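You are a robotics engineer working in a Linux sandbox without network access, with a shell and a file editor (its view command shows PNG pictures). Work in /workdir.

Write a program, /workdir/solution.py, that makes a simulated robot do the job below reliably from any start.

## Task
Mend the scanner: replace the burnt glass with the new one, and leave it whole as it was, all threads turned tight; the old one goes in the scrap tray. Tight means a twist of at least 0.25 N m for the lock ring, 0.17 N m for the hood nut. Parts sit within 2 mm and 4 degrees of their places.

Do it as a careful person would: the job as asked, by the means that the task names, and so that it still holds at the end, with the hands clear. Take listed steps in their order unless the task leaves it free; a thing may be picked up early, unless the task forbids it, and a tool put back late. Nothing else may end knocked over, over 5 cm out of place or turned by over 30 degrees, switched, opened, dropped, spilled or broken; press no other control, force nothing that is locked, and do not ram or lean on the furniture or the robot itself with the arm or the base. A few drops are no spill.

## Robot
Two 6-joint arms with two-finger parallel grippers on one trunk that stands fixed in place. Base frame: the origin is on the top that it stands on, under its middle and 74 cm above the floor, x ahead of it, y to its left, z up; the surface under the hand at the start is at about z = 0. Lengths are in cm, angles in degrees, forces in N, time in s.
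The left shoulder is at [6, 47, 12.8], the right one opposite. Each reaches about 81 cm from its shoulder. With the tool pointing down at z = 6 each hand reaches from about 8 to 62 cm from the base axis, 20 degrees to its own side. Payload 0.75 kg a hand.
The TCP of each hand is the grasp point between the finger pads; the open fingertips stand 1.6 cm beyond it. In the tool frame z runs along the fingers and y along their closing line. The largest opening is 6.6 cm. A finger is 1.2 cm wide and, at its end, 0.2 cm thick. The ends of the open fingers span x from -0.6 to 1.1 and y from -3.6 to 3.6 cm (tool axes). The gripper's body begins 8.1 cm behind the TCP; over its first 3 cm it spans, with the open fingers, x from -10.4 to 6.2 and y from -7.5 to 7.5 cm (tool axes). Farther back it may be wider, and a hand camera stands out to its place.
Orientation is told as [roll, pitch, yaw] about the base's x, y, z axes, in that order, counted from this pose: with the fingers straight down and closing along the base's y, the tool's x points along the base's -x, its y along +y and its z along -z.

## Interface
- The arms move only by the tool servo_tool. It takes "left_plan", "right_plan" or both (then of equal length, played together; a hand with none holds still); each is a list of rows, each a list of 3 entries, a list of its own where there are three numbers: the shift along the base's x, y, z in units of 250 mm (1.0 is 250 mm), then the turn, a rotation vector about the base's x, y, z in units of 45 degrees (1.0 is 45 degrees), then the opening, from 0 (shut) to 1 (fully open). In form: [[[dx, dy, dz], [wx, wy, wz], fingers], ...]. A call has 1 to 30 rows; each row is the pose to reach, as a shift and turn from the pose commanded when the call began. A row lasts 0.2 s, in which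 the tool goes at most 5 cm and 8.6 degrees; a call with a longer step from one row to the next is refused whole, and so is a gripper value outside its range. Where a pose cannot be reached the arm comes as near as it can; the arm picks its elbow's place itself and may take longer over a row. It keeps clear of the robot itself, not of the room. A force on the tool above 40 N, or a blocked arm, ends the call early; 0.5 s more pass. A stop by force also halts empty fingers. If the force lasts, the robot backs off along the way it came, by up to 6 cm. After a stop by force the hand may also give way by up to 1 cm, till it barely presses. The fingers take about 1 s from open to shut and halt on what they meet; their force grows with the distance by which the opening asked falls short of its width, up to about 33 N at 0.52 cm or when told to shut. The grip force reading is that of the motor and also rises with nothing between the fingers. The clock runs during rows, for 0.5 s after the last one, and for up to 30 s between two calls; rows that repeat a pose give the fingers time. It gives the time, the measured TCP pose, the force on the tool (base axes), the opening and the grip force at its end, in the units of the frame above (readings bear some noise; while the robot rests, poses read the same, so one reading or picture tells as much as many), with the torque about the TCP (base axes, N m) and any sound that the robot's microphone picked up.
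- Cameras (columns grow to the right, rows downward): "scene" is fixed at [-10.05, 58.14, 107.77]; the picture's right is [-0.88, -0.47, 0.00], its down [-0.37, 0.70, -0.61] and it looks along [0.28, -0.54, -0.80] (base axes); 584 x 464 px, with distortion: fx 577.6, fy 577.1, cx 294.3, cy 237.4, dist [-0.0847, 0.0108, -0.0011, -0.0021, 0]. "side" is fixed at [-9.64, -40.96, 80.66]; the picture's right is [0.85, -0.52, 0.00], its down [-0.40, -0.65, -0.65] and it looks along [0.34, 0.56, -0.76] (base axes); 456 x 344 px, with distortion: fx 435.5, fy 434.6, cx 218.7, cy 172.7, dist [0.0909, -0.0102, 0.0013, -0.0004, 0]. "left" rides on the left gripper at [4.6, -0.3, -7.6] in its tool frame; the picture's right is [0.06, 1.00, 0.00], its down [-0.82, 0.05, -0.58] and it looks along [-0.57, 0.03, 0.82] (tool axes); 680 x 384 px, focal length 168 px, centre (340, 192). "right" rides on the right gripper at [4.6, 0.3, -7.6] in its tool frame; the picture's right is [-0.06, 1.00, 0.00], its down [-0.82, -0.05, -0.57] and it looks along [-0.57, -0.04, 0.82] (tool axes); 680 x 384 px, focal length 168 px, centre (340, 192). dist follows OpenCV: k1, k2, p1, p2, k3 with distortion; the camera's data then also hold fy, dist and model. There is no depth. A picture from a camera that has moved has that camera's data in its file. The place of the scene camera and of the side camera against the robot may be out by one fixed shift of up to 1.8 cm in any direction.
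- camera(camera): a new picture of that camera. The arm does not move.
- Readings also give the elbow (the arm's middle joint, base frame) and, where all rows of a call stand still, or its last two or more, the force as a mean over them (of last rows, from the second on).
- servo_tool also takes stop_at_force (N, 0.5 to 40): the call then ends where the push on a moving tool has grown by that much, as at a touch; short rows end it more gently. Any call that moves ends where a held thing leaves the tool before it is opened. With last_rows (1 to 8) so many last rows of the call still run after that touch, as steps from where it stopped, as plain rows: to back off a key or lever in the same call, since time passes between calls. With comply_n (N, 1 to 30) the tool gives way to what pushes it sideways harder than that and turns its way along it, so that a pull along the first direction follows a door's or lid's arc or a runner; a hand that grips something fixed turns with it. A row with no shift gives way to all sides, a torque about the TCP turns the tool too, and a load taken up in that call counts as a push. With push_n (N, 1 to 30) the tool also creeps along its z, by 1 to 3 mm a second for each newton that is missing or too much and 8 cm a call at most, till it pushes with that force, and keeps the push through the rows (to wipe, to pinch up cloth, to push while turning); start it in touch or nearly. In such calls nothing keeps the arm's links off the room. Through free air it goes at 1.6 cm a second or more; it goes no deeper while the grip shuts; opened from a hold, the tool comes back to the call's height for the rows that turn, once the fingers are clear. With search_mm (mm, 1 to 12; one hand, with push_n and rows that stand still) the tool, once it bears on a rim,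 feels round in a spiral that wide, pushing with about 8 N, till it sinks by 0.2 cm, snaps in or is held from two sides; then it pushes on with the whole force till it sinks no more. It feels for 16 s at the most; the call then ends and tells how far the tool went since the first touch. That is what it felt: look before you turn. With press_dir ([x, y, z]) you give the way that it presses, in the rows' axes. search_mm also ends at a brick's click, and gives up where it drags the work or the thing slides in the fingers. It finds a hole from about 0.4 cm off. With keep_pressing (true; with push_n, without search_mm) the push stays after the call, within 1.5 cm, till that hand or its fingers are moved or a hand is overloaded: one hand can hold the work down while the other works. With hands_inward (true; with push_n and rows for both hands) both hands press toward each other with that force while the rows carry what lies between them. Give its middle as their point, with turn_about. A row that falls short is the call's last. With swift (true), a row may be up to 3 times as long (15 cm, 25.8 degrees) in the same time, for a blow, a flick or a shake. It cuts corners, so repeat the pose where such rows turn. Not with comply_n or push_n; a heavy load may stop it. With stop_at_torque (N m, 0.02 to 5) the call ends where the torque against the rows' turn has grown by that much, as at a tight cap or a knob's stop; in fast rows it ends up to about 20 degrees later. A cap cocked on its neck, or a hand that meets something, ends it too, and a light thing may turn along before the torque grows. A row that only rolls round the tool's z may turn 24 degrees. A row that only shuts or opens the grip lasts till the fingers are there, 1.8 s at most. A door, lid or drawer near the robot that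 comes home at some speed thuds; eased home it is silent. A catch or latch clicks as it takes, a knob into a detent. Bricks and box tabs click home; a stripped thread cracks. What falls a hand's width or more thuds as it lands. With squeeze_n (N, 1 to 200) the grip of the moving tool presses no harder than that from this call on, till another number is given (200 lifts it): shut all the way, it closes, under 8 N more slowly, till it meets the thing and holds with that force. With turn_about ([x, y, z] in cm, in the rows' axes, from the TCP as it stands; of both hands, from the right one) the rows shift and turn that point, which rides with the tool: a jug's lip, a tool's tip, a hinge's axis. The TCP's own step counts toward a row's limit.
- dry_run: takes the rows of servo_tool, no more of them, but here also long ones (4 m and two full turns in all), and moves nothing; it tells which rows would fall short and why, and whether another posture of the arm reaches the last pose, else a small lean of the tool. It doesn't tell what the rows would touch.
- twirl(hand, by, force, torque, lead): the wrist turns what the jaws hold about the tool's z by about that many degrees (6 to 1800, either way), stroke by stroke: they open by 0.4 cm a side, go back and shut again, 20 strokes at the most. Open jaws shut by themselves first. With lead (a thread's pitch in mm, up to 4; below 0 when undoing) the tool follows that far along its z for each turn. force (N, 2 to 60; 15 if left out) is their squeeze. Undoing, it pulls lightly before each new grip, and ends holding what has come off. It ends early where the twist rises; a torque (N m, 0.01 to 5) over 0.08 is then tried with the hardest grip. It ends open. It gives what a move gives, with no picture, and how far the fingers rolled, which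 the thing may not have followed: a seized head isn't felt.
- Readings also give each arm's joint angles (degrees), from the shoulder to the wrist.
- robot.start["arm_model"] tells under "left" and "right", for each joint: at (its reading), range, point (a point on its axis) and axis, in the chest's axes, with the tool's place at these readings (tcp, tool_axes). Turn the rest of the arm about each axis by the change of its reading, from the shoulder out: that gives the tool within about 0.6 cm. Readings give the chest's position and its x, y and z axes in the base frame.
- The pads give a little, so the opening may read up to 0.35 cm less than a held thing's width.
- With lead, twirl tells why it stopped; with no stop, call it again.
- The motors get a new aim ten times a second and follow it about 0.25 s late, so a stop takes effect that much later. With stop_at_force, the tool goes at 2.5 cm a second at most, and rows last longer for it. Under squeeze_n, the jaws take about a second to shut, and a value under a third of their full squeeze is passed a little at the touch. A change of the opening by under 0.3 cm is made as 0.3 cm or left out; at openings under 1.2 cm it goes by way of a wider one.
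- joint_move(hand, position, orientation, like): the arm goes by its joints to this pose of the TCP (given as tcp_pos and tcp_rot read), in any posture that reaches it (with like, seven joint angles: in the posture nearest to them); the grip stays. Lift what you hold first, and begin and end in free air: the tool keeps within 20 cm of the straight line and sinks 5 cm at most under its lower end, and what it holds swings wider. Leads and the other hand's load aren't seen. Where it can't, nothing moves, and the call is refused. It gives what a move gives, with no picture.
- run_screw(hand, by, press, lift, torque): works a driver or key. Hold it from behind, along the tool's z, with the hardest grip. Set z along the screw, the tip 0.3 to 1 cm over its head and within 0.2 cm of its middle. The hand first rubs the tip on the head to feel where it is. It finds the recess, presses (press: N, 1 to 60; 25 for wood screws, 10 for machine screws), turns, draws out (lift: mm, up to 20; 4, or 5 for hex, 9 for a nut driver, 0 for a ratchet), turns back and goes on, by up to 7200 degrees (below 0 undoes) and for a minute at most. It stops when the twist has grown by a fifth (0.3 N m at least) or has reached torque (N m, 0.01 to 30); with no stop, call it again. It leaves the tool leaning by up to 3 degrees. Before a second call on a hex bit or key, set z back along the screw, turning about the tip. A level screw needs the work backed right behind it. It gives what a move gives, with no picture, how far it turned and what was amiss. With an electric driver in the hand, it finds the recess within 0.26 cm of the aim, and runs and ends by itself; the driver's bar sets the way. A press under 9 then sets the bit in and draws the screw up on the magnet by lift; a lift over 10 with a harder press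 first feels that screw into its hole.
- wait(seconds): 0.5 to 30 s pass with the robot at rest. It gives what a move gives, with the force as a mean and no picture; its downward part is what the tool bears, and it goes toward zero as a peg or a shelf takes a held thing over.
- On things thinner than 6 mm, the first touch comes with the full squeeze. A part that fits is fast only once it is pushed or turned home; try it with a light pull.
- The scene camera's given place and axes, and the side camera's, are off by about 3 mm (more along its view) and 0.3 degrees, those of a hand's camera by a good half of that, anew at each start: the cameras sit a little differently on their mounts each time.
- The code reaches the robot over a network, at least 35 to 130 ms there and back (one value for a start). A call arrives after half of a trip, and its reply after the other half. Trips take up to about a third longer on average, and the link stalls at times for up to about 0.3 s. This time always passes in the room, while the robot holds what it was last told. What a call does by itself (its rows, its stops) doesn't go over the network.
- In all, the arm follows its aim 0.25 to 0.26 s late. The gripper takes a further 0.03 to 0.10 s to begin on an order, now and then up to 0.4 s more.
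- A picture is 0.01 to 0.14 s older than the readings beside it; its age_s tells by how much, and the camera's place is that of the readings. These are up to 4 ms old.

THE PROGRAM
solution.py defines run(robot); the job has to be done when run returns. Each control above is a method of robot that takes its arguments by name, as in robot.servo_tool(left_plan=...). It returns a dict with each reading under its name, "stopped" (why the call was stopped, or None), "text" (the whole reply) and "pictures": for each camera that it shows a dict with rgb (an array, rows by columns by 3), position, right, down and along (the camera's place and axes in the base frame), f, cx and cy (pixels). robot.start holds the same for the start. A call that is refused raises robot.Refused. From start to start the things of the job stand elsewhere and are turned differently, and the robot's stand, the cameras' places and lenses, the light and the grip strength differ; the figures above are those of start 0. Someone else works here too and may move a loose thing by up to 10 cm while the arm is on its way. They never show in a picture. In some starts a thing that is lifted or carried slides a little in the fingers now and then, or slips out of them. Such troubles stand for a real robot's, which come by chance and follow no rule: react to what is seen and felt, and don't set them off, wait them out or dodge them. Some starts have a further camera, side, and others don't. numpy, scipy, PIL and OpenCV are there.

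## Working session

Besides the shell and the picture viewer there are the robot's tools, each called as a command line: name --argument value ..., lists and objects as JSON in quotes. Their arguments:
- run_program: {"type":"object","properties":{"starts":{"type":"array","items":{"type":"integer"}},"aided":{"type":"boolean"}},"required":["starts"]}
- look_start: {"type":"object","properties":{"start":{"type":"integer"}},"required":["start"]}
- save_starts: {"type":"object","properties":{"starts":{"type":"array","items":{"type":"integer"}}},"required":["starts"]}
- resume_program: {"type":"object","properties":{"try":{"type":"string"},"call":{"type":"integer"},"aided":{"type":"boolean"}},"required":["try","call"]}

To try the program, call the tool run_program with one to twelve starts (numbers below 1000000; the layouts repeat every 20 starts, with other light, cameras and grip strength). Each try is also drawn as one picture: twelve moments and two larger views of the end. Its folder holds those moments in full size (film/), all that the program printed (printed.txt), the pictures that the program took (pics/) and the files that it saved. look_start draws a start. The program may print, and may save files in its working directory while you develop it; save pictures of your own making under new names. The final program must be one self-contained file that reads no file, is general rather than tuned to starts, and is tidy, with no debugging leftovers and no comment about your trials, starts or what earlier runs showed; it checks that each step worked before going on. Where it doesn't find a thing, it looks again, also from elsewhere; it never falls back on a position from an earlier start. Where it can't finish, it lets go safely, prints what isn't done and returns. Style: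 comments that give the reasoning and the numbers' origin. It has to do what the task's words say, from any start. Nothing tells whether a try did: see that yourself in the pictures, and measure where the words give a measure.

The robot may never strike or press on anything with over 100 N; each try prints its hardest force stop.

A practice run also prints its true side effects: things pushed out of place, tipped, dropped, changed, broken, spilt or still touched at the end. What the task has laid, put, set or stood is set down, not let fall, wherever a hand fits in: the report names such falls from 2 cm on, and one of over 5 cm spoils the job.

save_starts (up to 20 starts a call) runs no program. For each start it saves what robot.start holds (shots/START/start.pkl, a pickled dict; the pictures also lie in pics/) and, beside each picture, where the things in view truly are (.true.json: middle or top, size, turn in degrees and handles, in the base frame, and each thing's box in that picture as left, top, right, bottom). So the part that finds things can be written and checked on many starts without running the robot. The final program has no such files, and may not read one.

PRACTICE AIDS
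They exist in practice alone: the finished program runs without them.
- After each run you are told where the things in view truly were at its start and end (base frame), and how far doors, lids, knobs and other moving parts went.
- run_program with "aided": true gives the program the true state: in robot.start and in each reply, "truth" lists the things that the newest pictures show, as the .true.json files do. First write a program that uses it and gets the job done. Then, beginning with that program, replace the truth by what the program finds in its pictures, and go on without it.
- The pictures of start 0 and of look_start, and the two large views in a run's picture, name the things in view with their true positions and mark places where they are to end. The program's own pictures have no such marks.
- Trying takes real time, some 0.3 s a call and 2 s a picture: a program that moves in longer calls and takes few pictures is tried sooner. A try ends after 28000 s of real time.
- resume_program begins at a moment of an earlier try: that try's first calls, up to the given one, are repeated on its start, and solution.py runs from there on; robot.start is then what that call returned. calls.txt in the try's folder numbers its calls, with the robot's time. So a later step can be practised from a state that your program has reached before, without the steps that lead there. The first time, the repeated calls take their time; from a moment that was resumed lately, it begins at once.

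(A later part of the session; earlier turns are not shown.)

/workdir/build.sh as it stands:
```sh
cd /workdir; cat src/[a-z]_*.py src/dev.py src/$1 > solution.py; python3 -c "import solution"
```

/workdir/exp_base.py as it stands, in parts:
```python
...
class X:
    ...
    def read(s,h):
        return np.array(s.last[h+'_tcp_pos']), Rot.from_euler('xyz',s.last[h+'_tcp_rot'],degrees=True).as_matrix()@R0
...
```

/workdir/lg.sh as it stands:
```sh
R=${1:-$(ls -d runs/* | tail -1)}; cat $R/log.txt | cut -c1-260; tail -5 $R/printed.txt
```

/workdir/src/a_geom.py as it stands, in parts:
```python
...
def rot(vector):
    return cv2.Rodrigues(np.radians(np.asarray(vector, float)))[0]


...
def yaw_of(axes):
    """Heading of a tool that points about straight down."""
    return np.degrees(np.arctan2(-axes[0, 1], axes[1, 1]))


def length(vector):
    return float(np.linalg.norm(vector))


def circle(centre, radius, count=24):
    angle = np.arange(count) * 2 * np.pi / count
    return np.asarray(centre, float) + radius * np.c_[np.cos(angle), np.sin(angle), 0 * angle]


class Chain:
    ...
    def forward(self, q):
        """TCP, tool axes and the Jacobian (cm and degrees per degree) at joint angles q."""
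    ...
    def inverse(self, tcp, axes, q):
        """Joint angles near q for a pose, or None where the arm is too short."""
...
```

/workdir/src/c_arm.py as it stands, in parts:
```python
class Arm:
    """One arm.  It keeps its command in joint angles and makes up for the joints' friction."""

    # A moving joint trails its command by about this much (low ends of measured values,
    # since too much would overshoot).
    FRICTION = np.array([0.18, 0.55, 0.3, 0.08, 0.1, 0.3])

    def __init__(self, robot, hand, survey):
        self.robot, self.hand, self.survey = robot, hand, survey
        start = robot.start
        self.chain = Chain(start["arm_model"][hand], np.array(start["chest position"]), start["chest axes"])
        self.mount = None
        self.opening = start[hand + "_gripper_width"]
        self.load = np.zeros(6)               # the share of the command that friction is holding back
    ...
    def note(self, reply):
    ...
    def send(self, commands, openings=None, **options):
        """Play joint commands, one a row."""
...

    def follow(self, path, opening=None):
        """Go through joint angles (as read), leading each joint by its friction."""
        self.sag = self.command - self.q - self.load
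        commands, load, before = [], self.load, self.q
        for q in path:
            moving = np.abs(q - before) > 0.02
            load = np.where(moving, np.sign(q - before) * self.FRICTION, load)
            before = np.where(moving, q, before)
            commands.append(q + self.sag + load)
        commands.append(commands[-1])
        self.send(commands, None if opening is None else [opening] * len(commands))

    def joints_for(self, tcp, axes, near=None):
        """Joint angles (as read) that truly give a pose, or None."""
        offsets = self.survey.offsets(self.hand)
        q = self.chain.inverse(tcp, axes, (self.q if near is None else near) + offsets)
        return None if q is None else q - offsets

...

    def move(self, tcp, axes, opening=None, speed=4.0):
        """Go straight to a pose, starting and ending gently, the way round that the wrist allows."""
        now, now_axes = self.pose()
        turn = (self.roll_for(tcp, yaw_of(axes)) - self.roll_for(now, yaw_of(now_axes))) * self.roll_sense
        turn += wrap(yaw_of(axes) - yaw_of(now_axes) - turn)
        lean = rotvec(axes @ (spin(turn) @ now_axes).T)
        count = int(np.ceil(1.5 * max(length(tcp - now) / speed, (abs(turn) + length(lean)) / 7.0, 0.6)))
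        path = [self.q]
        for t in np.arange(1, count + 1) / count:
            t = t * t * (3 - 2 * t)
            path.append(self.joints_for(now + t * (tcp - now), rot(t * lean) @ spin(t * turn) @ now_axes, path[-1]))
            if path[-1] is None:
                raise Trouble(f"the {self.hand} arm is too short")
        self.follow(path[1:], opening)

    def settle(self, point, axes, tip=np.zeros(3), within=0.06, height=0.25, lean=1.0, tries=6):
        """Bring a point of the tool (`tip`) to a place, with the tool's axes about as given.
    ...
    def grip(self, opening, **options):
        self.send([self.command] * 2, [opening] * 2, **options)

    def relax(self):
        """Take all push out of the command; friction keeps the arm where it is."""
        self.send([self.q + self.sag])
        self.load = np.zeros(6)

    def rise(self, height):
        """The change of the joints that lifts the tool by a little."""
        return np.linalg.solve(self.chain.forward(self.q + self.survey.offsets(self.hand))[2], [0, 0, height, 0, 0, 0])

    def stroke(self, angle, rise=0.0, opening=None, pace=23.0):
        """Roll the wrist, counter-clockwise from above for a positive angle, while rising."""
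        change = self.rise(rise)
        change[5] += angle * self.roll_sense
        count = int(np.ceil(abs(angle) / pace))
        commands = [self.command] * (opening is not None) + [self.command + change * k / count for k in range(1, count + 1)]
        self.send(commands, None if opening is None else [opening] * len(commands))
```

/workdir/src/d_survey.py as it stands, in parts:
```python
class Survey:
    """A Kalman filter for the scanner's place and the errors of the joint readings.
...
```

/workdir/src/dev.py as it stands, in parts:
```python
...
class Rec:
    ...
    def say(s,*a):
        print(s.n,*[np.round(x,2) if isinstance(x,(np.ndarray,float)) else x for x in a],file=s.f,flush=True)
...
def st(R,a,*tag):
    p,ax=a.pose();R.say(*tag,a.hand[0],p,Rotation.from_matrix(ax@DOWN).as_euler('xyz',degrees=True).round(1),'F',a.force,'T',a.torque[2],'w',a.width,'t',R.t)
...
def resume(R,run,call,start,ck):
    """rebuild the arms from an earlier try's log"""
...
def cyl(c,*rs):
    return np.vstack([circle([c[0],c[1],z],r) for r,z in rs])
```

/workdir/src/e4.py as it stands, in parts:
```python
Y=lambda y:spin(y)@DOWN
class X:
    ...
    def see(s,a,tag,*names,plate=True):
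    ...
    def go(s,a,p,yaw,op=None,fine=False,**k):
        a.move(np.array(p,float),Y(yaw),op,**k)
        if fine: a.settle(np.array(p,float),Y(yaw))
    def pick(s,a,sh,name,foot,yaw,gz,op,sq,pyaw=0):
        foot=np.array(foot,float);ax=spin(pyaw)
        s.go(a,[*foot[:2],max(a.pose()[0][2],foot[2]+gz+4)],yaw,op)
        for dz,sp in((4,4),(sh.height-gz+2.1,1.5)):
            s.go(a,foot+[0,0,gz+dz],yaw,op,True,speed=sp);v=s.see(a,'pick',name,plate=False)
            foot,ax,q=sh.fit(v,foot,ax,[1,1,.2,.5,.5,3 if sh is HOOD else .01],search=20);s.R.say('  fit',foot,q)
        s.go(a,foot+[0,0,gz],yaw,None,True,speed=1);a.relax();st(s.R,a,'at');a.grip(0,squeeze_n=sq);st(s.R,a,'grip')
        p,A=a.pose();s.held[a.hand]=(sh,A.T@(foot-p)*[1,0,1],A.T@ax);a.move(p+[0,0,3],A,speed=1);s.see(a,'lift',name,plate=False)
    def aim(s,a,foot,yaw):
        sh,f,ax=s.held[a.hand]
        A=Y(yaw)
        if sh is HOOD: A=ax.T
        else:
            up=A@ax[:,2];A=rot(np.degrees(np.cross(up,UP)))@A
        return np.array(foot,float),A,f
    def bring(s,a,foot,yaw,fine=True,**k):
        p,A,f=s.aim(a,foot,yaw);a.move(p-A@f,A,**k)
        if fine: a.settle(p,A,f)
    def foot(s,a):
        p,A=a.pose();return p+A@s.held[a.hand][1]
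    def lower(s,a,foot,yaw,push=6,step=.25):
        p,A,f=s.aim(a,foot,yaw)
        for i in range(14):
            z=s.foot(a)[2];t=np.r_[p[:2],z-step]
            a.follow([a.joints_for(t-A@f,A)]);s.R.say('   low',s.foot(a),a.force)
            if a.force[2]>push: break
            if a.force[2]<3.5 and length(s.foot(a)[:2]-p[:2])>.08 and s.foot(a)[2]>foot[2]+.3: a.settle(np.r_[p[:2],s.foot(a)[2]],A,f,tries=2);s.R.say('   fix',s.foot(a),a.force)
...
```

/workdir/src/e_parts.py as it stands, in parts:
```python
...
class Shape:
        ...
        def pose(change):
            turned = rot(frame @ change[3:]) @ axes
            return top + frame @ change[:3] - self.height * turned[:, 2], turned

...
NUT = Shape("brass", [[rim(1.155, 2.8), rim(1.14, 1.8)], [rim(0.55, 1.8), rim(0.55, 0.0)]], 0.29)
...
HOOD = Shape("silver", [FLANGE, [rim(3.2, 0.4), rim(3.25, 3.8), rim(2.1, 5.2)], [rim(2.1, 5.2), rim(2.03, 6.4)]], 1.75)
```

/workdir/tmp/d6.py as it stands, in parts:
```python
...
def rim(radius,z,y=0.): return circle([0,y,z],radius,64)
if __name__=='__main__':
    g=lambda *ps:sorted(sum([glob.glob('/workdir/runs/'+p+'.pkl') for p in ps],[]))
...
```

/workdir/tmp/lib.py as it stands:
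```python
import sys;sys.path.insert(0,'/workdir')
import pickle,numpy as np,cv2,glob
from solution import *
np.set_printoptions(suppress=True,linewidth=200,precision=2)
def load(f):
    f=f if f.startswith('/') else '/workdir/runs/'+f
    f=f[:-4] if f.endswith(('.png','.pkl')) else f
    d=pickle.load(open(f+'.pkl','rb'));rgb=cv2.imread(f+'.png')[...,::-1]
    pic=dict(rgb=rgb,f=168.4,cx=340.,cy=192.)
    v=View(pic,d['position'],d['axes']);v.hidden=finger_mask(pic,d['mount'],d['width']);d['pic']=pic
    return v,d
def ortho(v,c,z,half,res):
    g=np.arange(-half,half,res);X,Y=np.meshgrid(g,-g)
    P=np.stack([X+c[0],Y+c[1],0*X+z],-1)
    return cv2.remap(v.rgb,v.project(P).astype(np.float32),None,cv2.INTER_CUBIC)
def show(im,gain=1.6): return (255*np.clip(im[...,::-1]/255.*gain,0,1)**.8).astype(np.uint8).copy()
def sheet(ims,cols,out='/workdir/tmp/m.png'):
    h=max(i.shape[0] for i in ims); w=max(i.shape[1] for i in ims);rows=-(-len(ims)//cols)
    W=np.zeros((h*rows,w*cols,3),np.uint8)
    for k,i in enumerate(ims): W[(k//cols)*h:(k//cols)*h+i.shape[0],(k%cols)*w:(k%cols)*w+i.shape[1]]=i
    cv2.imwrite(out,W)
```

```bash
cd /workdir && python3 - <<'E'
import pickle,numpy as np
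L=pickle.load(open('runs/010_start0/log.pkl','rb'))
for i in range(260,270):
    n,k,r=L[i]
    if n=='servo_tool': print(i+1,len(k['left_plan']),r['left_tcp_pos'],r['left_wrist_force'],r['left_gripper_width'],r['left_gripper_force'],r['t'])
print(L[261][2].keys())
E
tail -1 runs/010_start0/calls.txt
```

```text
261 2 [24.86, 5.58, 10.26] [0.5, 3.3, -1.1] 5.3 33.1 828.5
262 2 [24.85, 5.57, 10.23] [-1.4, 3.2, 9.7] 5.26 32.9 829.4
264 1 [24.86, 5.58, 10.23] [-1.7, 1.2, 0.7] 5.26 32.3 830.2
265 3 [25.02, 5.38, 13.53] [0.2, 0.8, -2.3] 5.26 31.6 831.4
266 2 [24.93, 5.65, 14.0] [-0.2, -1.6, -1.5] 5.26 32.2 832.3
267 2 [25.04, 5.48, 14.08] [2.2, -3.3, 0.0] 5.26 32.7 833.3
268 2 [24.87, 5.61, 14.1] [-0.2, -2.9, -1.2] 5.26 32.0 834.2
270 3 [25.01, 5.72, 13.42] [0.3, -0.4, 0.8] 5.26 32.0 835.5
dict_keys(['stopped', 't', 'left_tcp_pos', 'left_tcp_rot', 'left_wrist_force', 'left_wrist_torque', 'left_gripper_width', 'left_gripper_force', 'left_joint angles', 'left_elbow', 'right_tcp_pos', 'right_tcp_rot', 'right_wrist_force', 'right_wrist_torque', 'right_gripper_width', 'right_gripper_force', 'right_joint angles', 'right_elbow', "left joints allow a turn about the tool's z of", 'chest position', 'chest axes', 'truth'])
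720 855.3 s servo_tool
```

```bash
cd /workdir && sed -n '1,/^def exp/p' src/e4.py | head -n -1 > src/xx.txt && cat src/xx.txt > src/e5.py && cat >> src/e5.py <<'E'
def exp(R):
    S,L,Rt=resume(R,[('008_start0',361),('009_start0',66),('010_start0',262)],0,0,'010_start0/p263_in');c=np.array([24.5,5,0]);a=L
    x=X(R,S,{'ring':[cyl([0,0],(2.7,6.2),(2.7,9.9))]})
    R.say(a.q,a.roll_sense,R.start["left joints allow a turn about the tool's z of"])
    a.relax()
    def pull():
        z=a.pose()[0][2];up=a.rise(.7);a.send([a.command+up]*2);st(R,a,'  pull');a.send([a.command-up])
    for k in range(3):
        a.stroke(-45,-.012);st(R,a,'turn');x.see(a,'t','lock ring',plate=False);pull()
    a.stroke((160*a.roll_sense-a.q[5])*a.roll_sense,opening=6.6)
    for k in range(2):
        a.stroke(-320,-.09,opening=0);st(R,a,'turn');x.see(a,'t','lock ring',plate=False)
        a.stroke(320,opening=6.6)
    a.grip(0)
    for k in range(40):
        a.stroke(-20 if abs(a.torque[2])<.13 else -4,0);st(R,a,'turn',a.command[5]-a.q[5])
        if a.q[5]*a.roll_sense<-150: a.stroke(300,opening=6.6);a.grip(0)
        if abs(a.torque[2])>1.6: break
    x.see(a,'t','lock ring',plate=False)
    a.stroke(8);st(R,a,'eased');a.grip(6.6);x.see(a,'t','lock ring',plate=False)
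E
sh build.sh e5.py
```

```text
(no output)
```

resume_program --try "runs/010_start0" --call 689 --aided true

```text
start 0: the program crashed; ended at 829 s after 0 calls; force stops 0; side effects: ln lock is still touched; picture: runs/011_start0/film.png
truly, at the start (base frame, cm): new glass middle [37.8, 1.2, 0.8], turned -105.0 degrees; seal ring middle [24.5, 5.0, 8.8], turned -90.0 degrees; air hood middle [24.5, 5.0, 9.4], turned -90.0 degrees; lock ring middle [24.5, 5.0, 8.3], turned -90.0 degrees; hood nut middle [24.5, 12.0, 8.0], turned -90.0 degrees; hood nut middle [24.5, -2.0, 8.0], turned -90.0 degrees; burnt glass middle [24.5, 5.0, 8.0], turned -90.0 degrees; scrap tray top [23.7, -16.5, 0.4], turned -131.0 degrees; scrap tray middle [23.7, -16.5, 1.3], turned -131.0 degrees; leaflet middle [54.2, -3.1, 13.3], turned -93.0 degrees
truly, at the end (base frame, cm): new glass middle [24.6, 5.0, 8.1], turned -108.0 degrees; seal ring middle [24.6, 4.9, 8.8], turned -90.0 degrees; air hood middle [18.1, 30.1, 3.2], turned -90.0 degrees; lock ring middle [24.5, 5.0, 8.6], turned 164.0 degrees; hood nut middle [14.4, 14.1, 1.4], turned 159.0 degrees; hood nut middle [14.4, -4.4, 1.4], turned 155.0 degrees; burnt glass middle [15.3, 5.4, 0.8], turned -92.0 degrees; scrap tray top [23.7, -16.5, 0.4], turned -131.0 degrees; scrap tray middle [23.7, -16.5, 1.3], turned -131.0 degrees; leaflet middle [54.2, -3.1, 13.3], turned -93.0 degrees
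Traceback (most recent call last):
  File "solution.py", line 680, in run
    try: exp(R)
         ~~~^^^
  File "solution.py", line 750, in exp
    R.say(a.q,a.roll_sense,R.start["left joints allow a turn about the tool's z of"])
                           ~~~~~~~^^^^^^^^^^^^^^^^^^^^^^^^^^^^^^^^^^^^^^^^^^^^^^^^^^
KeyError: "left joints allow a turn about the tool's z of"
```

```bash
cd /workdir && sh lg.sh | cut -c1-190
```

```text
         ~~~^^^
  File "solution.py", line 750, in exp
    R.say(a.q,a.roll_sense,R.start["left joints allow a turn about the tool's z of"])
                           ~~~~~~~^^^^^^^^^^^^^^^^^^^^^^^^^^^^^^^^^^^^^^^^^^^^^^^^^^
KeyError: "left joints allow a turn about the tool's z of"
```

```bash
cd /workdir && sed -i 's/,R.start\["left joints allow a turn about the tool.s z of"\])/,R.last["left joints allow a turn about the tool'"'"'s z of"])/' src/e5.py && grep -n "joints allow" src/e5.py && sh build.sh e5.py
```

```text
50:    R.say(a.q,a.roll_sense,R.last["left joints allow a turn about the tool's z of"])
```

resume_program --try "runs/010_start0" --call 689 --aided true

```text
start 0: the program ran to its end; ended at 899 s after 67 calls; force stops 0; side effects: none; picture: runs/012_start0/film.png
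truly, at the start (base frame, cm): new glass middle [37.8, 1.2, 0.8], turned -105.0 degrees; seal ring middle [24.5, 5.0, 8.8], turned -90.0 degrees; air hood middle [24.5, 5.0, 9.4], turned -90.0 degrees; lock ring middle [24.5, 5.0, 8.3], turned -90.0 degrees; hood nut middle [24.5, 12.0, 8.0], turned -90.0 degrees; hood nut middle [24.5, -2.0, 8.0], turned -90.0 degrees; burnt glass middle [24.5, 5.0, 8.0], turned -90.0 degrees; scrap tray top [23.7, -16.5, 0.4], turned -131.0 degrees; scrap tray middle [23.7, -16.5, 1.3], turned -131.0 degrees; leaflet middle [54.2, -3.1, 13.3], turned -93.0 degrees
truly, at the end (base frame, cm): new glass middle [24.6, 5.0, 8.1], turned -108.0 degrees; seal ring middle [24.6, 4.9, 8.8], turned -90.0 degrees; air hood middle [18.1, 30.1, 3.2], turned -90.0 degrees; lock ring middle [24.5, 5.0, 8.4], turned -62.0 degrees; hood nut middle [14.4, 14.1, 1.4], turned 159.0 degrees; hood nut middle [14.4, -4.4, 1.4], turned 155.0 degrees; burnt glass middle [15.3, 5.4, 0.8], turned -92.0 degrees; scrap tray top [23.7, -16.5, 0.4], turned -131.0 degrees; scrap tray middle [23.7, -16.5, 1.3], turned -131.0 degrees; leaflet middle [54.2, -3.1, 13.3], turned -93.0 degrees
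```

```bash
cd /workdir && sh lg.sh | cut -c1-150
```

```text
0 [65.41 23.11 82.09  0.29 76.86 18.79] 1.0 [190.0, -150.0]
2 turn l [24.5   5.1   9.98] [  0.3  -1.  -89.2] F [ 5.4 -9.7 -4.6] T 0.09 w 5.26 t 832.5
3 see t 0 [('lock ring', [24.5, 5.0, 8.6], 120.0, 0)]
4   pull l [24.51  5.11  9.98] [  0.3  -0.8 -89.8] F [  4.3  -9.9 -12.5] T 0.04 w 5.26 t 833.5
6 turn l [24.56  5.1   9.95] [   0.9   -0.6 -134.1] F [  5.5 -10.4  -0.8] T 0.09 w 5.26 t 835.3
7 see t 0 [('lock ring', [24.5, 5.0, 8.6], 76.0, 0)]
8   pull l [24.57  5.1   9.96] [   0.8   -0.4 -134.7] F [  4.4  -9.4 -12.1] T 0.08 w 5.26 t 836.3
10 turn l [24.61  5.05  9.97] [   1.     0.3 -178.9] F [  4.8 -11.3  -5.3] T 0.07 w 5.26 t 838.0
11 see t 0 [('lock ring', [24.5, 5.0, 8.6], 31.0, 0)]
12   pull l [24.61  5.04  9.97] [   0.9    0.4 -179.3] F [  4.5 -12.2 -15. ] T 0.1 w 5.26 t 839.0
15 turn l [24.32  5.22  9.6 ] [  0.4   0.2 136.2] F [ 2.4 -4.8 -0.3] T 0.06 w 5.25 t 846.9
16 see t 0 [('lock ring', [24.5, 5.0, 8.5], 79.0, 0)]
18 turn l [24.14  5.4   9.58] [ 1.000e-01 -1.000e-01  1.365e+02] F [ 1.5 -5.   2.7] T 0.06 w 5.25 t 855.4
19 see t 0 [('lock ring', [24.5, 5.0, 8.4], 125.0, 0)]
22 turn -0.72 l [24.66  5.66  9.43] [-0.4 -0.3 76.7] F [ 3.1 -3.  -0.5] T 0.13 w 5.31 t 862.5
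23 turn -0.43 l [24.71  5.65  9.43] [-0.4 -0.3 72.4] F [ 4.4 -5.3 -1.3] T 0.13 w 5.31 t 863.2
24 turn -0.11 l [24.76  5.65  9.43] [-0.4 -0.2 68.2] F [ 4.  -6.4 -0.6] T 0.13 w 5.31 t 864.0
25 turn -0.01 l [24.8   5.63  9.43] [-0.4 -0.2 64.2] F [ 4.3 -7.5 -0.3] T 0.14 w 5.31 t 864.7
26 turn -0.52 l [24.82  5.61  9.43] [-0.5 -0.2 60.7] F [ 5.4 -7.   0.6] T 0.16 w 5.31 t 865.5
27 turn -0.07 l [24.87  5.59  9.42] [-0.5 -0.  56.4] F [ 7.4 -8.4 -1. ] T 0.13 w 5.31 t 866.2
28 turn -0.01 l [24.9   5.54  9.42] [-0.7 -0.  52.3] F [ 6.2 -7.6 -1.6] T 0.12 w 5.31 t 866.9
29 turn -0.71 l [25.05  5.43  9.44] [-1.1 -0.2 33. ] F [  8.4 -12.2  -2.7] T 0.19 w 5.33 t 867.7
30 turn -0.15 l [25.07  5.38  9.44] [-1.1 -0.4 28.4] F [  6.7 -11.5  -3.5] T 0.2 w 5.31 t 868.4
31 turn -0.21 l [25.1   5.34  9.43] [-1.2 -0.4 24.5] F [ 7.3 -9.9 -6.7] T 0.19 w 5.31 t 869.2
32 turn -0.27 l [25.12  5.29  9.43] [-1.2 -0.4 20.6] F [  5.4 -10.3  -5.6] T 0.16 w 5.31 t 869.9
33 turn -0.32 l [25.13  5.24  9.45] [-1.2 -0.6 16.7] F [  7.9 -15.   -5.3] T 0.2 w 5.33 t 870.6
34 turn -0.18 l [25.14  5.2   9.45] [-1.3 -0.6 12.6] F [  8.1 -15.7  -3.3] T 0.17 w 5.33 t 871.4
35 turn -0.3 l [25.14  5.14  9.45] [-1.4 -0.7  8.7] F [  8.6 -15.4  -3.7] T 0.2 w 5.33 t 872.1
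36 turn -0.31 l [25.14  5.09  9.46] [-1.3 -0.9  4.6] F [  7.6 -11.9  -4.3] T 0.17 w 5.33 t 872.9
37 turn -0.43 l [25.16  5.06  9.47] [-1.4 -0.9  0.8] F [  8.6 -15.4  -6.8] T 0.2 w 5.33 t 873.6
38 turn -0.33 l [25.16  5.02  9.47] [-1.4 -1.1 -3.3] F [  8.6 -18.2  -5.5] T 0.22 w 5.33 t 874.4
39 turn -0.42 l [25.13  4.98  9.46] [-1.4 -1.3 -7.3] F [  7.9 -17.   -4.9] T 0.23 w 5.33 t 875.1
40 turn -0.33 l [25.12  4.93  9.46] [ -1.4  -1.4 -11.4] F [  9.1 -18.8  -4.2] T 0.19 w 5.33 t 875.8
41 turn -0.78 l [25.13  4.92  9.45] [ -1.3  -1.5 -15. ] F [ 10.1 -18.9  -2.4] T 0.19 w 5.31 t 876.6
42 turn -0.28 l [25.11  4.87  9.46] [ -1.3  -1.6 -19.5] F [  9.  -19.2  -2.5] T 0.17 w 5.31 t 877.3
43 turn -0.43 l [25.03  4.83  9.47] [ -1.2  -1.8 -23.5] F [  8.3 -15.6  -2.6] T 0.13 w 5.31 t 878.1
44 turn -0.35 l [24.97  4.83  9.47] [ -1.1  -1.7 -27.5] F [  6.4 -15.7  -1.6] T 0.13 w 5.31 t 878.8
45 turn -0.35 l [24.81  4.89  9.46] [ -0.9  -1.4 -31.6] F [  6.1 -13.7  -4.1] T 0.09 w 5.26 t 879.5
46 turn -0.55 l [24.72  4.83  9.51] [ -0.4  -1.7 -51.5] F [  7.7 -16.1  -2.5] T 0.11 w 5.26 t 880.3
47 turn -0.57 l [24.62  4.78  9.49] [ -0.1  -1.7 -71.4] F [  6.  -13.4  -1.6] T 0.09 w 5.26 t 881.0
48 turn -0.54 l [24.49  4.76  9.5 ] [  0.2  -1.7 -91.4] F [  4.7 -13.1  -2.2] T 0.06 w 5.25 t 881.8
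49 turn -0.45 l [24.41  4.79  9.52] [   0.7   -1.4 -111.6] F [  5.4 -14.6  -0.5] T 0.05 w 5.26 t 882.5
50 turn -0.7 l [24.35  4.85  9.51] [   0.9   -0.9 -131.5] F [  4.2 -12.2  -0.6] T 0.02 w 5.26 t 883.2
51 turn -0.28 l [24.25  4.92  9.49] [   0.9   -0.4 -152. ] F [ 1.5 -8.5 -0.7] T 0.04 w 5.26 t 884.0
52 turn -0.15 l [24.24  5.01  9.49] [   0.8   -0.2 -172.1] F [ 2.1 -8.4  0.5] T 0.11 w 5.25 t 884.9
53 turn -0.32 l [24.24  5.11  9.48] [  0.5  -0.  168.1] F [ 2.7 -6.2 -0.2] T 0.09 w 5.25 t 885.7
54 turn -0.21 l [24.29  5.2   9.49] [5.000e-01 1.000e-01 1.481e+02] F [ 3.7 -7.7  0.8] T 0.06 w 5.25 t 886.4
55 turn -0.4 l [24.35  5.27  9.47] [  0.3   0.2 128.3] F [ 2.9 -4.3  0.9] T 0.06 w 5.25 t 887.2
58 turn -0.69 l [24.94  5.57  9.36] [-0.5 -0.4 48.9] F [  7.2 -10.4  -1.5] T 0.21 w 5.26 t 893.3
59 turn -0.34 l [24.98  5.54  9.36] [-0.6 -0.3 44.6] F [  7.  -10.   -0.4] T 0.15 w 5.26 t 894.1
60 turn -0.42 l [25.02  5.53  9.37] [-0.7 -0.3 40.6] F [  7.5 -11.5  -2. ] T 0.19 w 5.26 t 894.8
61 turn -0.2 l [25.05  5.49  9.37] [-0.7 -0.4 36.4] F [  8.1 -12.   -4.6] T 0.22 w 5.26 t 895.5
62 turn -0.49 l [25.07  5.44  9.34] [-0.8 -0.4 32.7] F [  8.4 -12.5  -3.9] T 0.2 w 5.26 t 896.3
63 turn -0.38 l [25.09  5.39  9.34] [-0.9 -0.5 28.6] F [  9.1 -13.5  -3.6] T 0.19 w 5.26 t 897.0
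64 see t 0 [('lock ring', [24.5, 5.0, 8.4], -69.0, 0)]
65 eased l [25.06  5.46  9.34] [-0.8 -0.3 35.4] F [ 4.5 -5.9  0.7] T -0.04 w 5.26 t 897.9
67 see t 0 [('lock ring', [24.5, 5.0, 8.4], -62.0, 0)]
```

```bash
cd /workdir/tmp && cat > d7.py <<'E'
from lib import *
def replay(runs,start):
    s=pickle.load(open(f'../shots/{start}/start.pkl','rb'));S=Survey()
    class Fake: pass
    Fake.start=s
    arms={h:Arm(Fake,h,S) for h in('left','right')};out=[]
    logs=[]
    for r_,n_ in runs: logs+=pickle.load(open(f'../runs/{r_}/log.pkl','rb'))[:n_]
    for i,(name,k,r) in enumerate(logs,1):
        if name!='servo_tool':continue
        h='left' if 'left_plan' in k else 'right';A=arms[h]
        tcp,ax,_=A.chain.forward(A.command);c0=A.command.copy();q0=A.q.copy();c=c0
        for row in k[h+'_plan']: c=A.chain.inverse(tcp+np.array(row[0])*25,rot(np.array(row[1])*45)@ax,c)
        A.command=c;A.note(r);p,ax,J=A.chain.forward(A.q)
        tau=np.degrees(J[:3]).T@A.force/100+J[3:].T@A.torque
        out.append(dict(i=i,h=h,c=c,q=A.q,dc=c-c0,dq=A.q-q0,tau=tau,J=J,p=p,n=len(k[h+'_plan']),F=A.force,T=A.torque,chain=A.chain))
    return out
if __name__=='__main__':
  D=replay([('008_start0',361),('009_start0',66),('010_start0',262),('012_start0',99)],0)
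  pickle.dump(D,open('D.pkl','wb'))
  for h in('left','right'):
    d=[x for x in D if x['h']==h];gap=np.array([x['c']-x['q'] for x in d]);tau=np.array([x['tau'] for x in d]);Jz=np.array([np.degrees(x['J'][2]) for x in d])/100
    for j in range(6):
        A=np.c_[tau[:,j],np.ones(len(d)),Jz[:,[1,2,4]]]
        w=np.linalg.lstsq(A,gap[:,j],rcond=None)[0];print(h,j,w.round(3),'res',(gap[:,j]-A@w).std().round(3),'gap sd',gap[:,j].std().round(3),'tau sd',tau[:,j].std().round(3))
E
python3 d7.py
```

```text
left 0 [-0.43  0.8   0.03  2.34 -6.26] res 0.223 gap sd 0.268 tau sd 0.332
left 1 [ -0.2    5.93  -0.01  21.82 -14.24] res 0.514 gap sd 0.656 tau sd 1.194
left 2 [-0.2  -1.4   3.48 -9.92 20.2 ] res 0.352 gap sd 0.435 tau sd 1.196
left 3 [-0.49 -0.17  0.24 -0.87 -2.19] res 0.174 gap sd 0.192 tau sd 0.164
left 4 [ -0.44  -2.34  -4.42   2.38 -17.02] res 0.345 gap sd 0.582 tau sd 0.889
left 5 [-5.63  1.29  0.04  2.93 -5.59] res 0.317 gap sd 0.463 tau sd 0.06
right 0 [ -0.25   0.44  -0.31   1.91 -10.87] res 0.164 gap sd 0.18 tau sd 0.263
right 1 [  -0.1     8.72    0.45   31.53 -174.02] res 0.541 gap sd 0.693 tau sd 1.467
right 2 [ -0.24  -1.25   2.9  -10.28 120.38] res 0.416 gap sd 0.546 tau sd 1.104
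right 3 [-0.42  0.64  0.12  2.1   8.59] res 0.146 gap sd 0.163 tau sd 0.158
right 4 [ -0.14  -3.09  -1.96  -2.77 -84.12] res 0.356 gap sd 0.384 tau sd 0.554
right 5 [ -7.8    0.06  -0.24  -0.95 -15.57] res 0.284 gap sd 0.436 tau sd 0.042
```

```bash
cd /workdir/tmp && cat > d8.py <<'E'
from lib import *
D=pickle.load(open('D.pkl','rb'))
d=[x for x in D if x['h']=='left' and 445<x['i']<690 and abs(x['p'][0]-24.8)<2 and abs(x['p'][1]-5.5)<2]
gap=np.array([x['c']-x['q'] for x in d]);tau=np.array([x['tau'] for x in d]);q=np.array([x['q'] for x in d]);c=np.array([x['c'] for x in d])
ims=[]
def plot(x,y,col,t):
    im=np.full((330,420,3),255,np.uint8);nx=lambda a,n:(a-a.min())/(np.ptp(a)+1e-9)*(n-30)+15
    for a,b,k in zip(nx(x,420),nx(-y,330),col): cv2.circle(im,(int(a),int(b)),2,(255,0,0) if k>.05 else (0,0,255) if k<-.05 else (0,0,0),-1)
    cv2.putText(im,f'{t} x {x.min():.2f}..{x.max():.2f} y {y.min():.2f}..{y.max():.2f}',(3,12),0,.45,(0,0,0),1);return im
for j in range(6): ims.append(plot(tau[:,j],gap[:,j],[x['dq'][j] for x in d],f'gap/tau j{j}'))
for j in (0,3,4): ims.append(plot(c[:,j],q[:,j],[x['dq'][j] for x in d],f'q/c j{j}'))
sheet(ims,3)
E
python3 d8.py
```

```text
(no output)
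```

View /workdir/tmp/m.png

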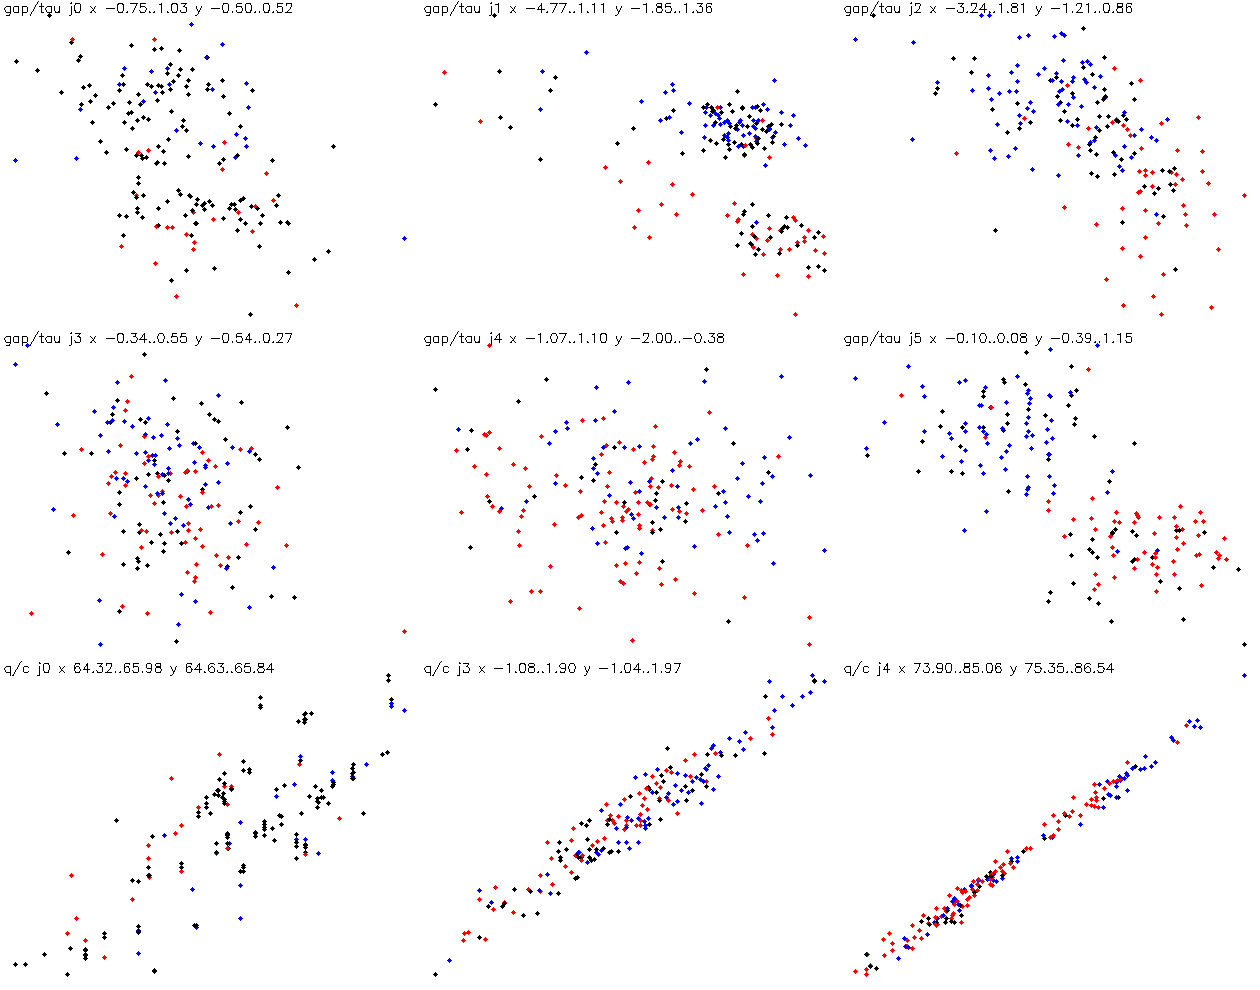

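```bash
cd /workdir/tmp && cat > d9.py <<'E'
from lib import *
D=pickle.load(open('D.pkl','rb'))
for h in('left','right'):
  d=[x for x in D if x['h']==h and length(x['F'])<6]
  gap=np.array([x['c']-x['q'] for x in d]);q=np.array([x['q'] for x in d]);c=np.array([x['c'] for x in d]);tau=np.array([x['tau'] for x in d]);Jz=np.array([np.degrees(x['J'][2]) for x in d])/100
  dq=np.array([x['dq'] for x in d])
  for j in range(6):
    A=np.c_[np.ones(len(d)),Jz[:,[1,2,4]],np.clip(dq[:,j]/.1,-1,1)];r=gap[:,j]-A@np.linalg.lstsq(A,gap[:,j],rcond=None)[0]
    P=1/np.linspace(.2,12,4000);o=[]
    for v,w in((q[:,j],np.ones(len(d))),(c[:,j],r/r.std()),(q[:,j],r/r.std())):
        amp=np.abs((w*np.exp(2j*np.pi*v/P[:,None])).mean(1));amp[P>1.5]=0;k=amp.argmax();o.append((round(P[k],4),round(amp[k],2)))
    print(h,j,r.std().round(2),[(float(a),float(b)) for a,b in o])
# consecutive residual behaviour when a joint's command is unchanged
d=[x for x in D if x['h']=='left' and length(x['F'])<6 and x['n']==2]
for j in range(6):
    s=[x['dq'][j] for x in d if abs(x['dc'][j])<.02];print(j,len(s),np.std(s).round(3),np.abs(s).max().round(2))
E
python3 d9.py
```

```text
left 0 0.23 [(1.3789, 0.43), (1.3514, 0.25), (1.0435, 0.25)]
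left 1 0.42 [(1.19, 0.16), (0.3509, 0.17), (0.1725, 0.13)]
left 2 0.33 [(0.3192, 0.15), (0.1403, 0.17), (0.0958, 0.12)]
left 3 0.17 [(1.4944, 0.17), (0.6495, 0.18), (0.4012, 0.12)]
left 4 0.27 [(0.293, 0.13), (0.126, 0.13), (0.093, 0.12)]
left 5 0.33 [(1.4944, 0.17), (1.0975, 0.21), (1.3514, 0.22)]
right 0 0.16 [(1.3568, 0.71), (0.1581, 0.46), (0.6781, 0.36)]
right 1 0.42 [(0.8762, 0.42), (0.2528, 0.26), (0.1559, 0.25)]
right 2 0.45 [(0.3346, 0.31), (0.449, 0.28), (0.7153, 0.29)]
right 3 0.16 [(0.3993, 0.22), (0.1188, 0.24), (0.6446, 0.36)]
right 4 0.3 [(1.4944, 0.27), (0.147, 0.27), (0.7138, 0.27)]
right 5 0.31 [(1.3514, 0.35), (1.094, 0.43), (0.1394, 0.28)]
0 255 0.069 0.77
1 155 0.122 0.6
2 138 0.194 0.86
3 39 0.134 0.28
4 20 0.231 0.53
5 41 0.237 0.59
```

```bash
cd /workdir/tmp && cat > d10.py <<'E'
from lib import *
D=pickle.load(open('D.pkl','rb'))
D=[x for x in D if x['i']<689]
for j in range(6):
  best=[]
  for F in np.arange(0,1.0,.05):
    for g in (.1,.2,.3,.45,.6,.8,1):
      for big in (0,.01,.03):
        E=[]
        for h in('left','right'):
            sag=None;load=0
            for x in D:
                if x['h']!=h: continue
                load=np.clip(load+x['dc'][j],-F,F);gap=x['c'][j]-x['q'][j]
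                if sag is None: sag=gap-load;continue
                if x['F'][2]>3 or x['F'][2]<-5: continue
                e=gap-sag-load
                if x['n']<6: E.append(e)
                sag+=min(1,g+big*np.abs(x['dc'][:5]).max())*e
        best.append((np.std(E),F,g,big))
  best.sort();print(j,np.round(best[0],2),'gain1:',np.round([b for b in best if b[2]==1][0],2))
E
python3 d10.py
```

```text
0 [0.1  0.25 0.8  0.  ] gain1: [0.1  0.25 1.   0.  ]
1 [0.22 0.65 0.6  0.01] gain1: [0.23 0.65 1.   0.  ]
2 [0.29 0.35 0.45 0.01] gain1: [0.3  0.35 1.   0.  ]
3 [0.13 0.1  0.2  0.  ] gain1: [0.16 0.1  1.   0.  ]
4 [0.25 0.1  0.3  0.01] gain1: [0.29 0.05 1.   0.  ]
5 [0.18 0.3  0.2  0.01] gain1: [0.23 0.3  1.   0.  ]
```

```bash
cd /workdir && python3 - <<'E'
p='/workdir/src/c_arm.py';s=open(p).read()
s=s.replace("FRICTION = np.array([0.18, 0.55, 0.3, 0.08, 0.1, 0.3])","FRICTION = np.array([0.22, 0.6, 0.33, 0.1, 0.08, 0.3])")
old=s[s.index("    def follow("):s.index("    def joints_for")]
new='''    def follow(self, path, opening=None, free=True):
        """Go through joint angles (as read), leading each joint by its friction.

        In free air, what is left of the gap to the command is the arm's sag."""
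        commands, load = [], self.load
        before = self.q if free else self.command - self.sag - load
        travel = np.abs(path[-1] - before)[:5].max()
        for q in path:
            moving = np.abs(q - before) > 0.02
            load = np.where(moving, np.sign(q - before) * self.FRICTION, load)
            before = np.where(moving, q, before)
            commands.append(q + self.sag + load)
        commands.append(commands[-1])
        self.send(commands, None if opening is None else [opening] * len(commands))
        if free:
            self.sag += min(0.6 + 0.02 * travel, 1.0) * (self.command - self.q - self.load - self.sag)

'''
s=s.replace(old,new)
s=s.replace("def move(self, tcp, axes, opening=None, speed=4.0):","def move(self, tcp, axes, opening=None, speed=4.0, free=True):").replace("self.follow(path[1:], opening)","self.follow(path[1:], opening, free)")
open(p,'w').write(s)
p='/workdir/src/xx.txt';s=open(p).read()
s=s[:s.index("    def lower(")]+'''    def lower(s,a,foot,yaw,push=6,step=.3):
        p,A,f=s.aim(a,foot,yaw);t=np.r_[p[:2],s.foot(a)[2]]
        for i in range(14):
            t[2]-=step
            a.follow([a.joints_for(t-A@f,A)],free=False);now=s.foot(a);s.R.say('   low',now,a.force,now[2]-t[2])
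            if a.force[2]>push and now[2]-t[2]>.15: break
            t[:2]+=np.clip(.5*(p-now)[:2],-.1,.1)
        for r in(.3,.45,.6):
            if s.foot(a)[2]<foot[2]+.25: break
            path=[a.joints_for(np.r_[p[:2]+r*min(1,k/3,(16-k)/3)*np.array([np.cos(k*.6),np.sin(k*.6)]),t[2]-.1]-A@f,A) for k in range(1,17)]
            a.follow(path,free=False);s.R.say('   wig',s.foot(a),a.force)
    def let(s,a,op,name):
        a.relax();a.grip(op);del s.held[a.hand];p,A=a.pose();a.move(p+[0,0,3],A,speed=1);s.see(a,'let',name)
    def twist(s,a,c):
        return a.torque[2]+np.cross(a.pose()[0]-c,a.force)[2]/100
    def centre(s,a,p):
        yaw=yaw_of(a.pose()[1]);a.settle(p,Y(yaw),within=.08,height=.2)
    def tighten(s,a,c,z,op,name,limit):
        R=s.R
        for k in range(8):
            a.stroke((160*a.roll_sense-a.q[5])*a.roll_sense,opening=op);s.centre(a,np.r_[c[:2],z]);a.relax();a.grip(0,squeeze_n=200)
            for i in range(60):
                t=s.twist(a,c);q=a.q[5]
                if a.q[5]<-140: break
                a.stroke(-30 if t<.13 else -5,-.1*(30 if t<.13 else 5)/360)
                if s.twist(a,c)>.13: R.say('turn',a.q[5],'gap',a.command[5]-a.q[5],'tw',s.twist(a,c),a.force,a.width)
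                if s.twist(a,c)>limit: break
                if s.twist(a,c)>.13 and i%4==0: s.see(a,'t',name,plate=False)
            st(R,a,'stroke')
            if s.twist(a,c)>.13: break
        s.see(a,'t',name,plate=False);a.relax();st(R,a,'eased');a.grip(op);s.see(a,'t',name,plate=False)
'''
open(p,'w').write(s)
E
cat src/xx.txt > src/e5.py && cat >> src/e5.py <<'E'
def exp(R):
    S,L,Rt=resume(R,[('008_start0',361),('009_start0',66),('010_start0',262),('012_start0',66)],0,0,'010_start0/p263_in');c=np.array([24.5,5,0]);a=L
    x=X(R,S,{'ring':[cyl([0,0],(2.7,6.2),(2.7,9.9))]})
    a.sag=a.command-a.q-a.load;x.go(a,c+[0,0,13],-45,6.6,True);x.see(a,'ring');x.go(a,c+[0,0,9.9],-45,6.6,True,speed=1);x.see(a,'ring')
    x.tighten(a,c,9.9,6.6,'lock ring',.55)
    x.go(a,c+[0,0,16],-45,6.6,True,speed=1.5)
    x.pick(a,HOOD,'air hood',[18.1,30.1,0],-45,6.9,6.0,200)
    x.go(a,[18.1,30.1,18],-45)
    x.bring(a,c+[0,0,11],-45);x.see(a,'over','air hood');x.bring(a,c+[0,0,10.2],-45,speed=1);x.bring(a,c+[0,0,7.7],-45,speed=.8);x.see(a,'over','air hood');x.lower(a,c+[0,0,6.2],-45);x.see(a,'in','air hood');x.let(a,6,'air hood')
    x.sol={'hood':[b+[0,0,6.2] for b in HOOD.bodies]}
    x.go(a,c+[0,0,17],-45,3.8);x.go(a,[14.4,14.1,14],-45)
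    x.pick(a,NUT,'hood nut',[14.4,14.1,0],-45,3.3,3.8,200);n=c+[0,7,0]
    x.go(a,[14.4,14.1,13],-45);x.bring(a,n+[0,0,9.5],-45);x.see(a,'over','hood nut')
    yaw=-45+(160-a.q[5])*a.roll_sense;x.bring(a,n+[0,0,8.3],yaw);x.see(a,'over','hood nut');x.bring(a,n+[0,0,7.8],yaw,speed=.8);x.lower(a,n+[0,0,7.2],yaw);x.see(a,'in','hood nut')
    def pull():
        z=a.pose()[0][2];up=a.rise(.9);a.send([a.command+up]*2);st(R,a,'  pull');a.send([a.command-up])
    for k in range(4):
        a.stroke(-75,-.02);st(R,a,'turn');x.see(a,'t','hood nut',plate=False);pull()
E
sh build.sh e5.py; tail -1 runs/012_start0/calls.txt
```

```text
756 899.5 s camera
```

resume_program --try "runs/012_start0" --call 755 --aided true

```text
start 0: the program ran to its end; ended at 1017 s after 115 calls; force stops 0; side effects: ln nut0 is still touched; picture: runs/013_start0/film.png
truly, at the start (base frame, cm): new glass middle [37.8, 1.2, 0.8], turned -105.0 degrees; seal ring middle [24.5, 5.0, 8.8], turned -90.0 degrees; air hood middle [24.5, 5.0, 9.4], turned -90.0 degrees; lock ring middle [24.5, 5.0, 8.3], turned -90.0 degrees; hood nut middle [24.5, 12.0, 8.0], turned -90.0 degrees; hood nut middle [24.5, -2.0, 8.0], turned -90.0 degrees; burnt glass middle [24.5, 5.0, 8.0], turned -90.0 degrees; scrap tray top [23.7, -16.5, 0.4], turned -131.0 degrees; scrap tray middle [23.7, -16.5, 1.3], turned -131.0 degrees; leaflet middle [54.2, -3.1, 13.3], turned -93.0 degrees
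truly, at the end (base frame, cm): seal ring middle [24.6, 4.9, 8.8], turned -90.0 degrees; air hood middle [24.5, 4.9, 9.4], turned -90.0 degrees; lock ring middle [24.5, 5.0, 8.3], turned 148.0 degrees; hood nut middle [24.2, 11.7, 8.9], turned 4.0 degrees; hood nut middle [14.4, -4.4, 1.4], turned 155.0 degrees; burnt glass middle [15.3, 5.4, 0.8], turned -92.0 degrees; scrap tray top [23.7, -16.5, 0.4], turned -131.0 degrees; scrap tray middle [23.7, -16.5, 1.3], turned -131.0 degrees; leaflet middle [54.2, -3.1, 13.3], turned -93.0 degrees
```

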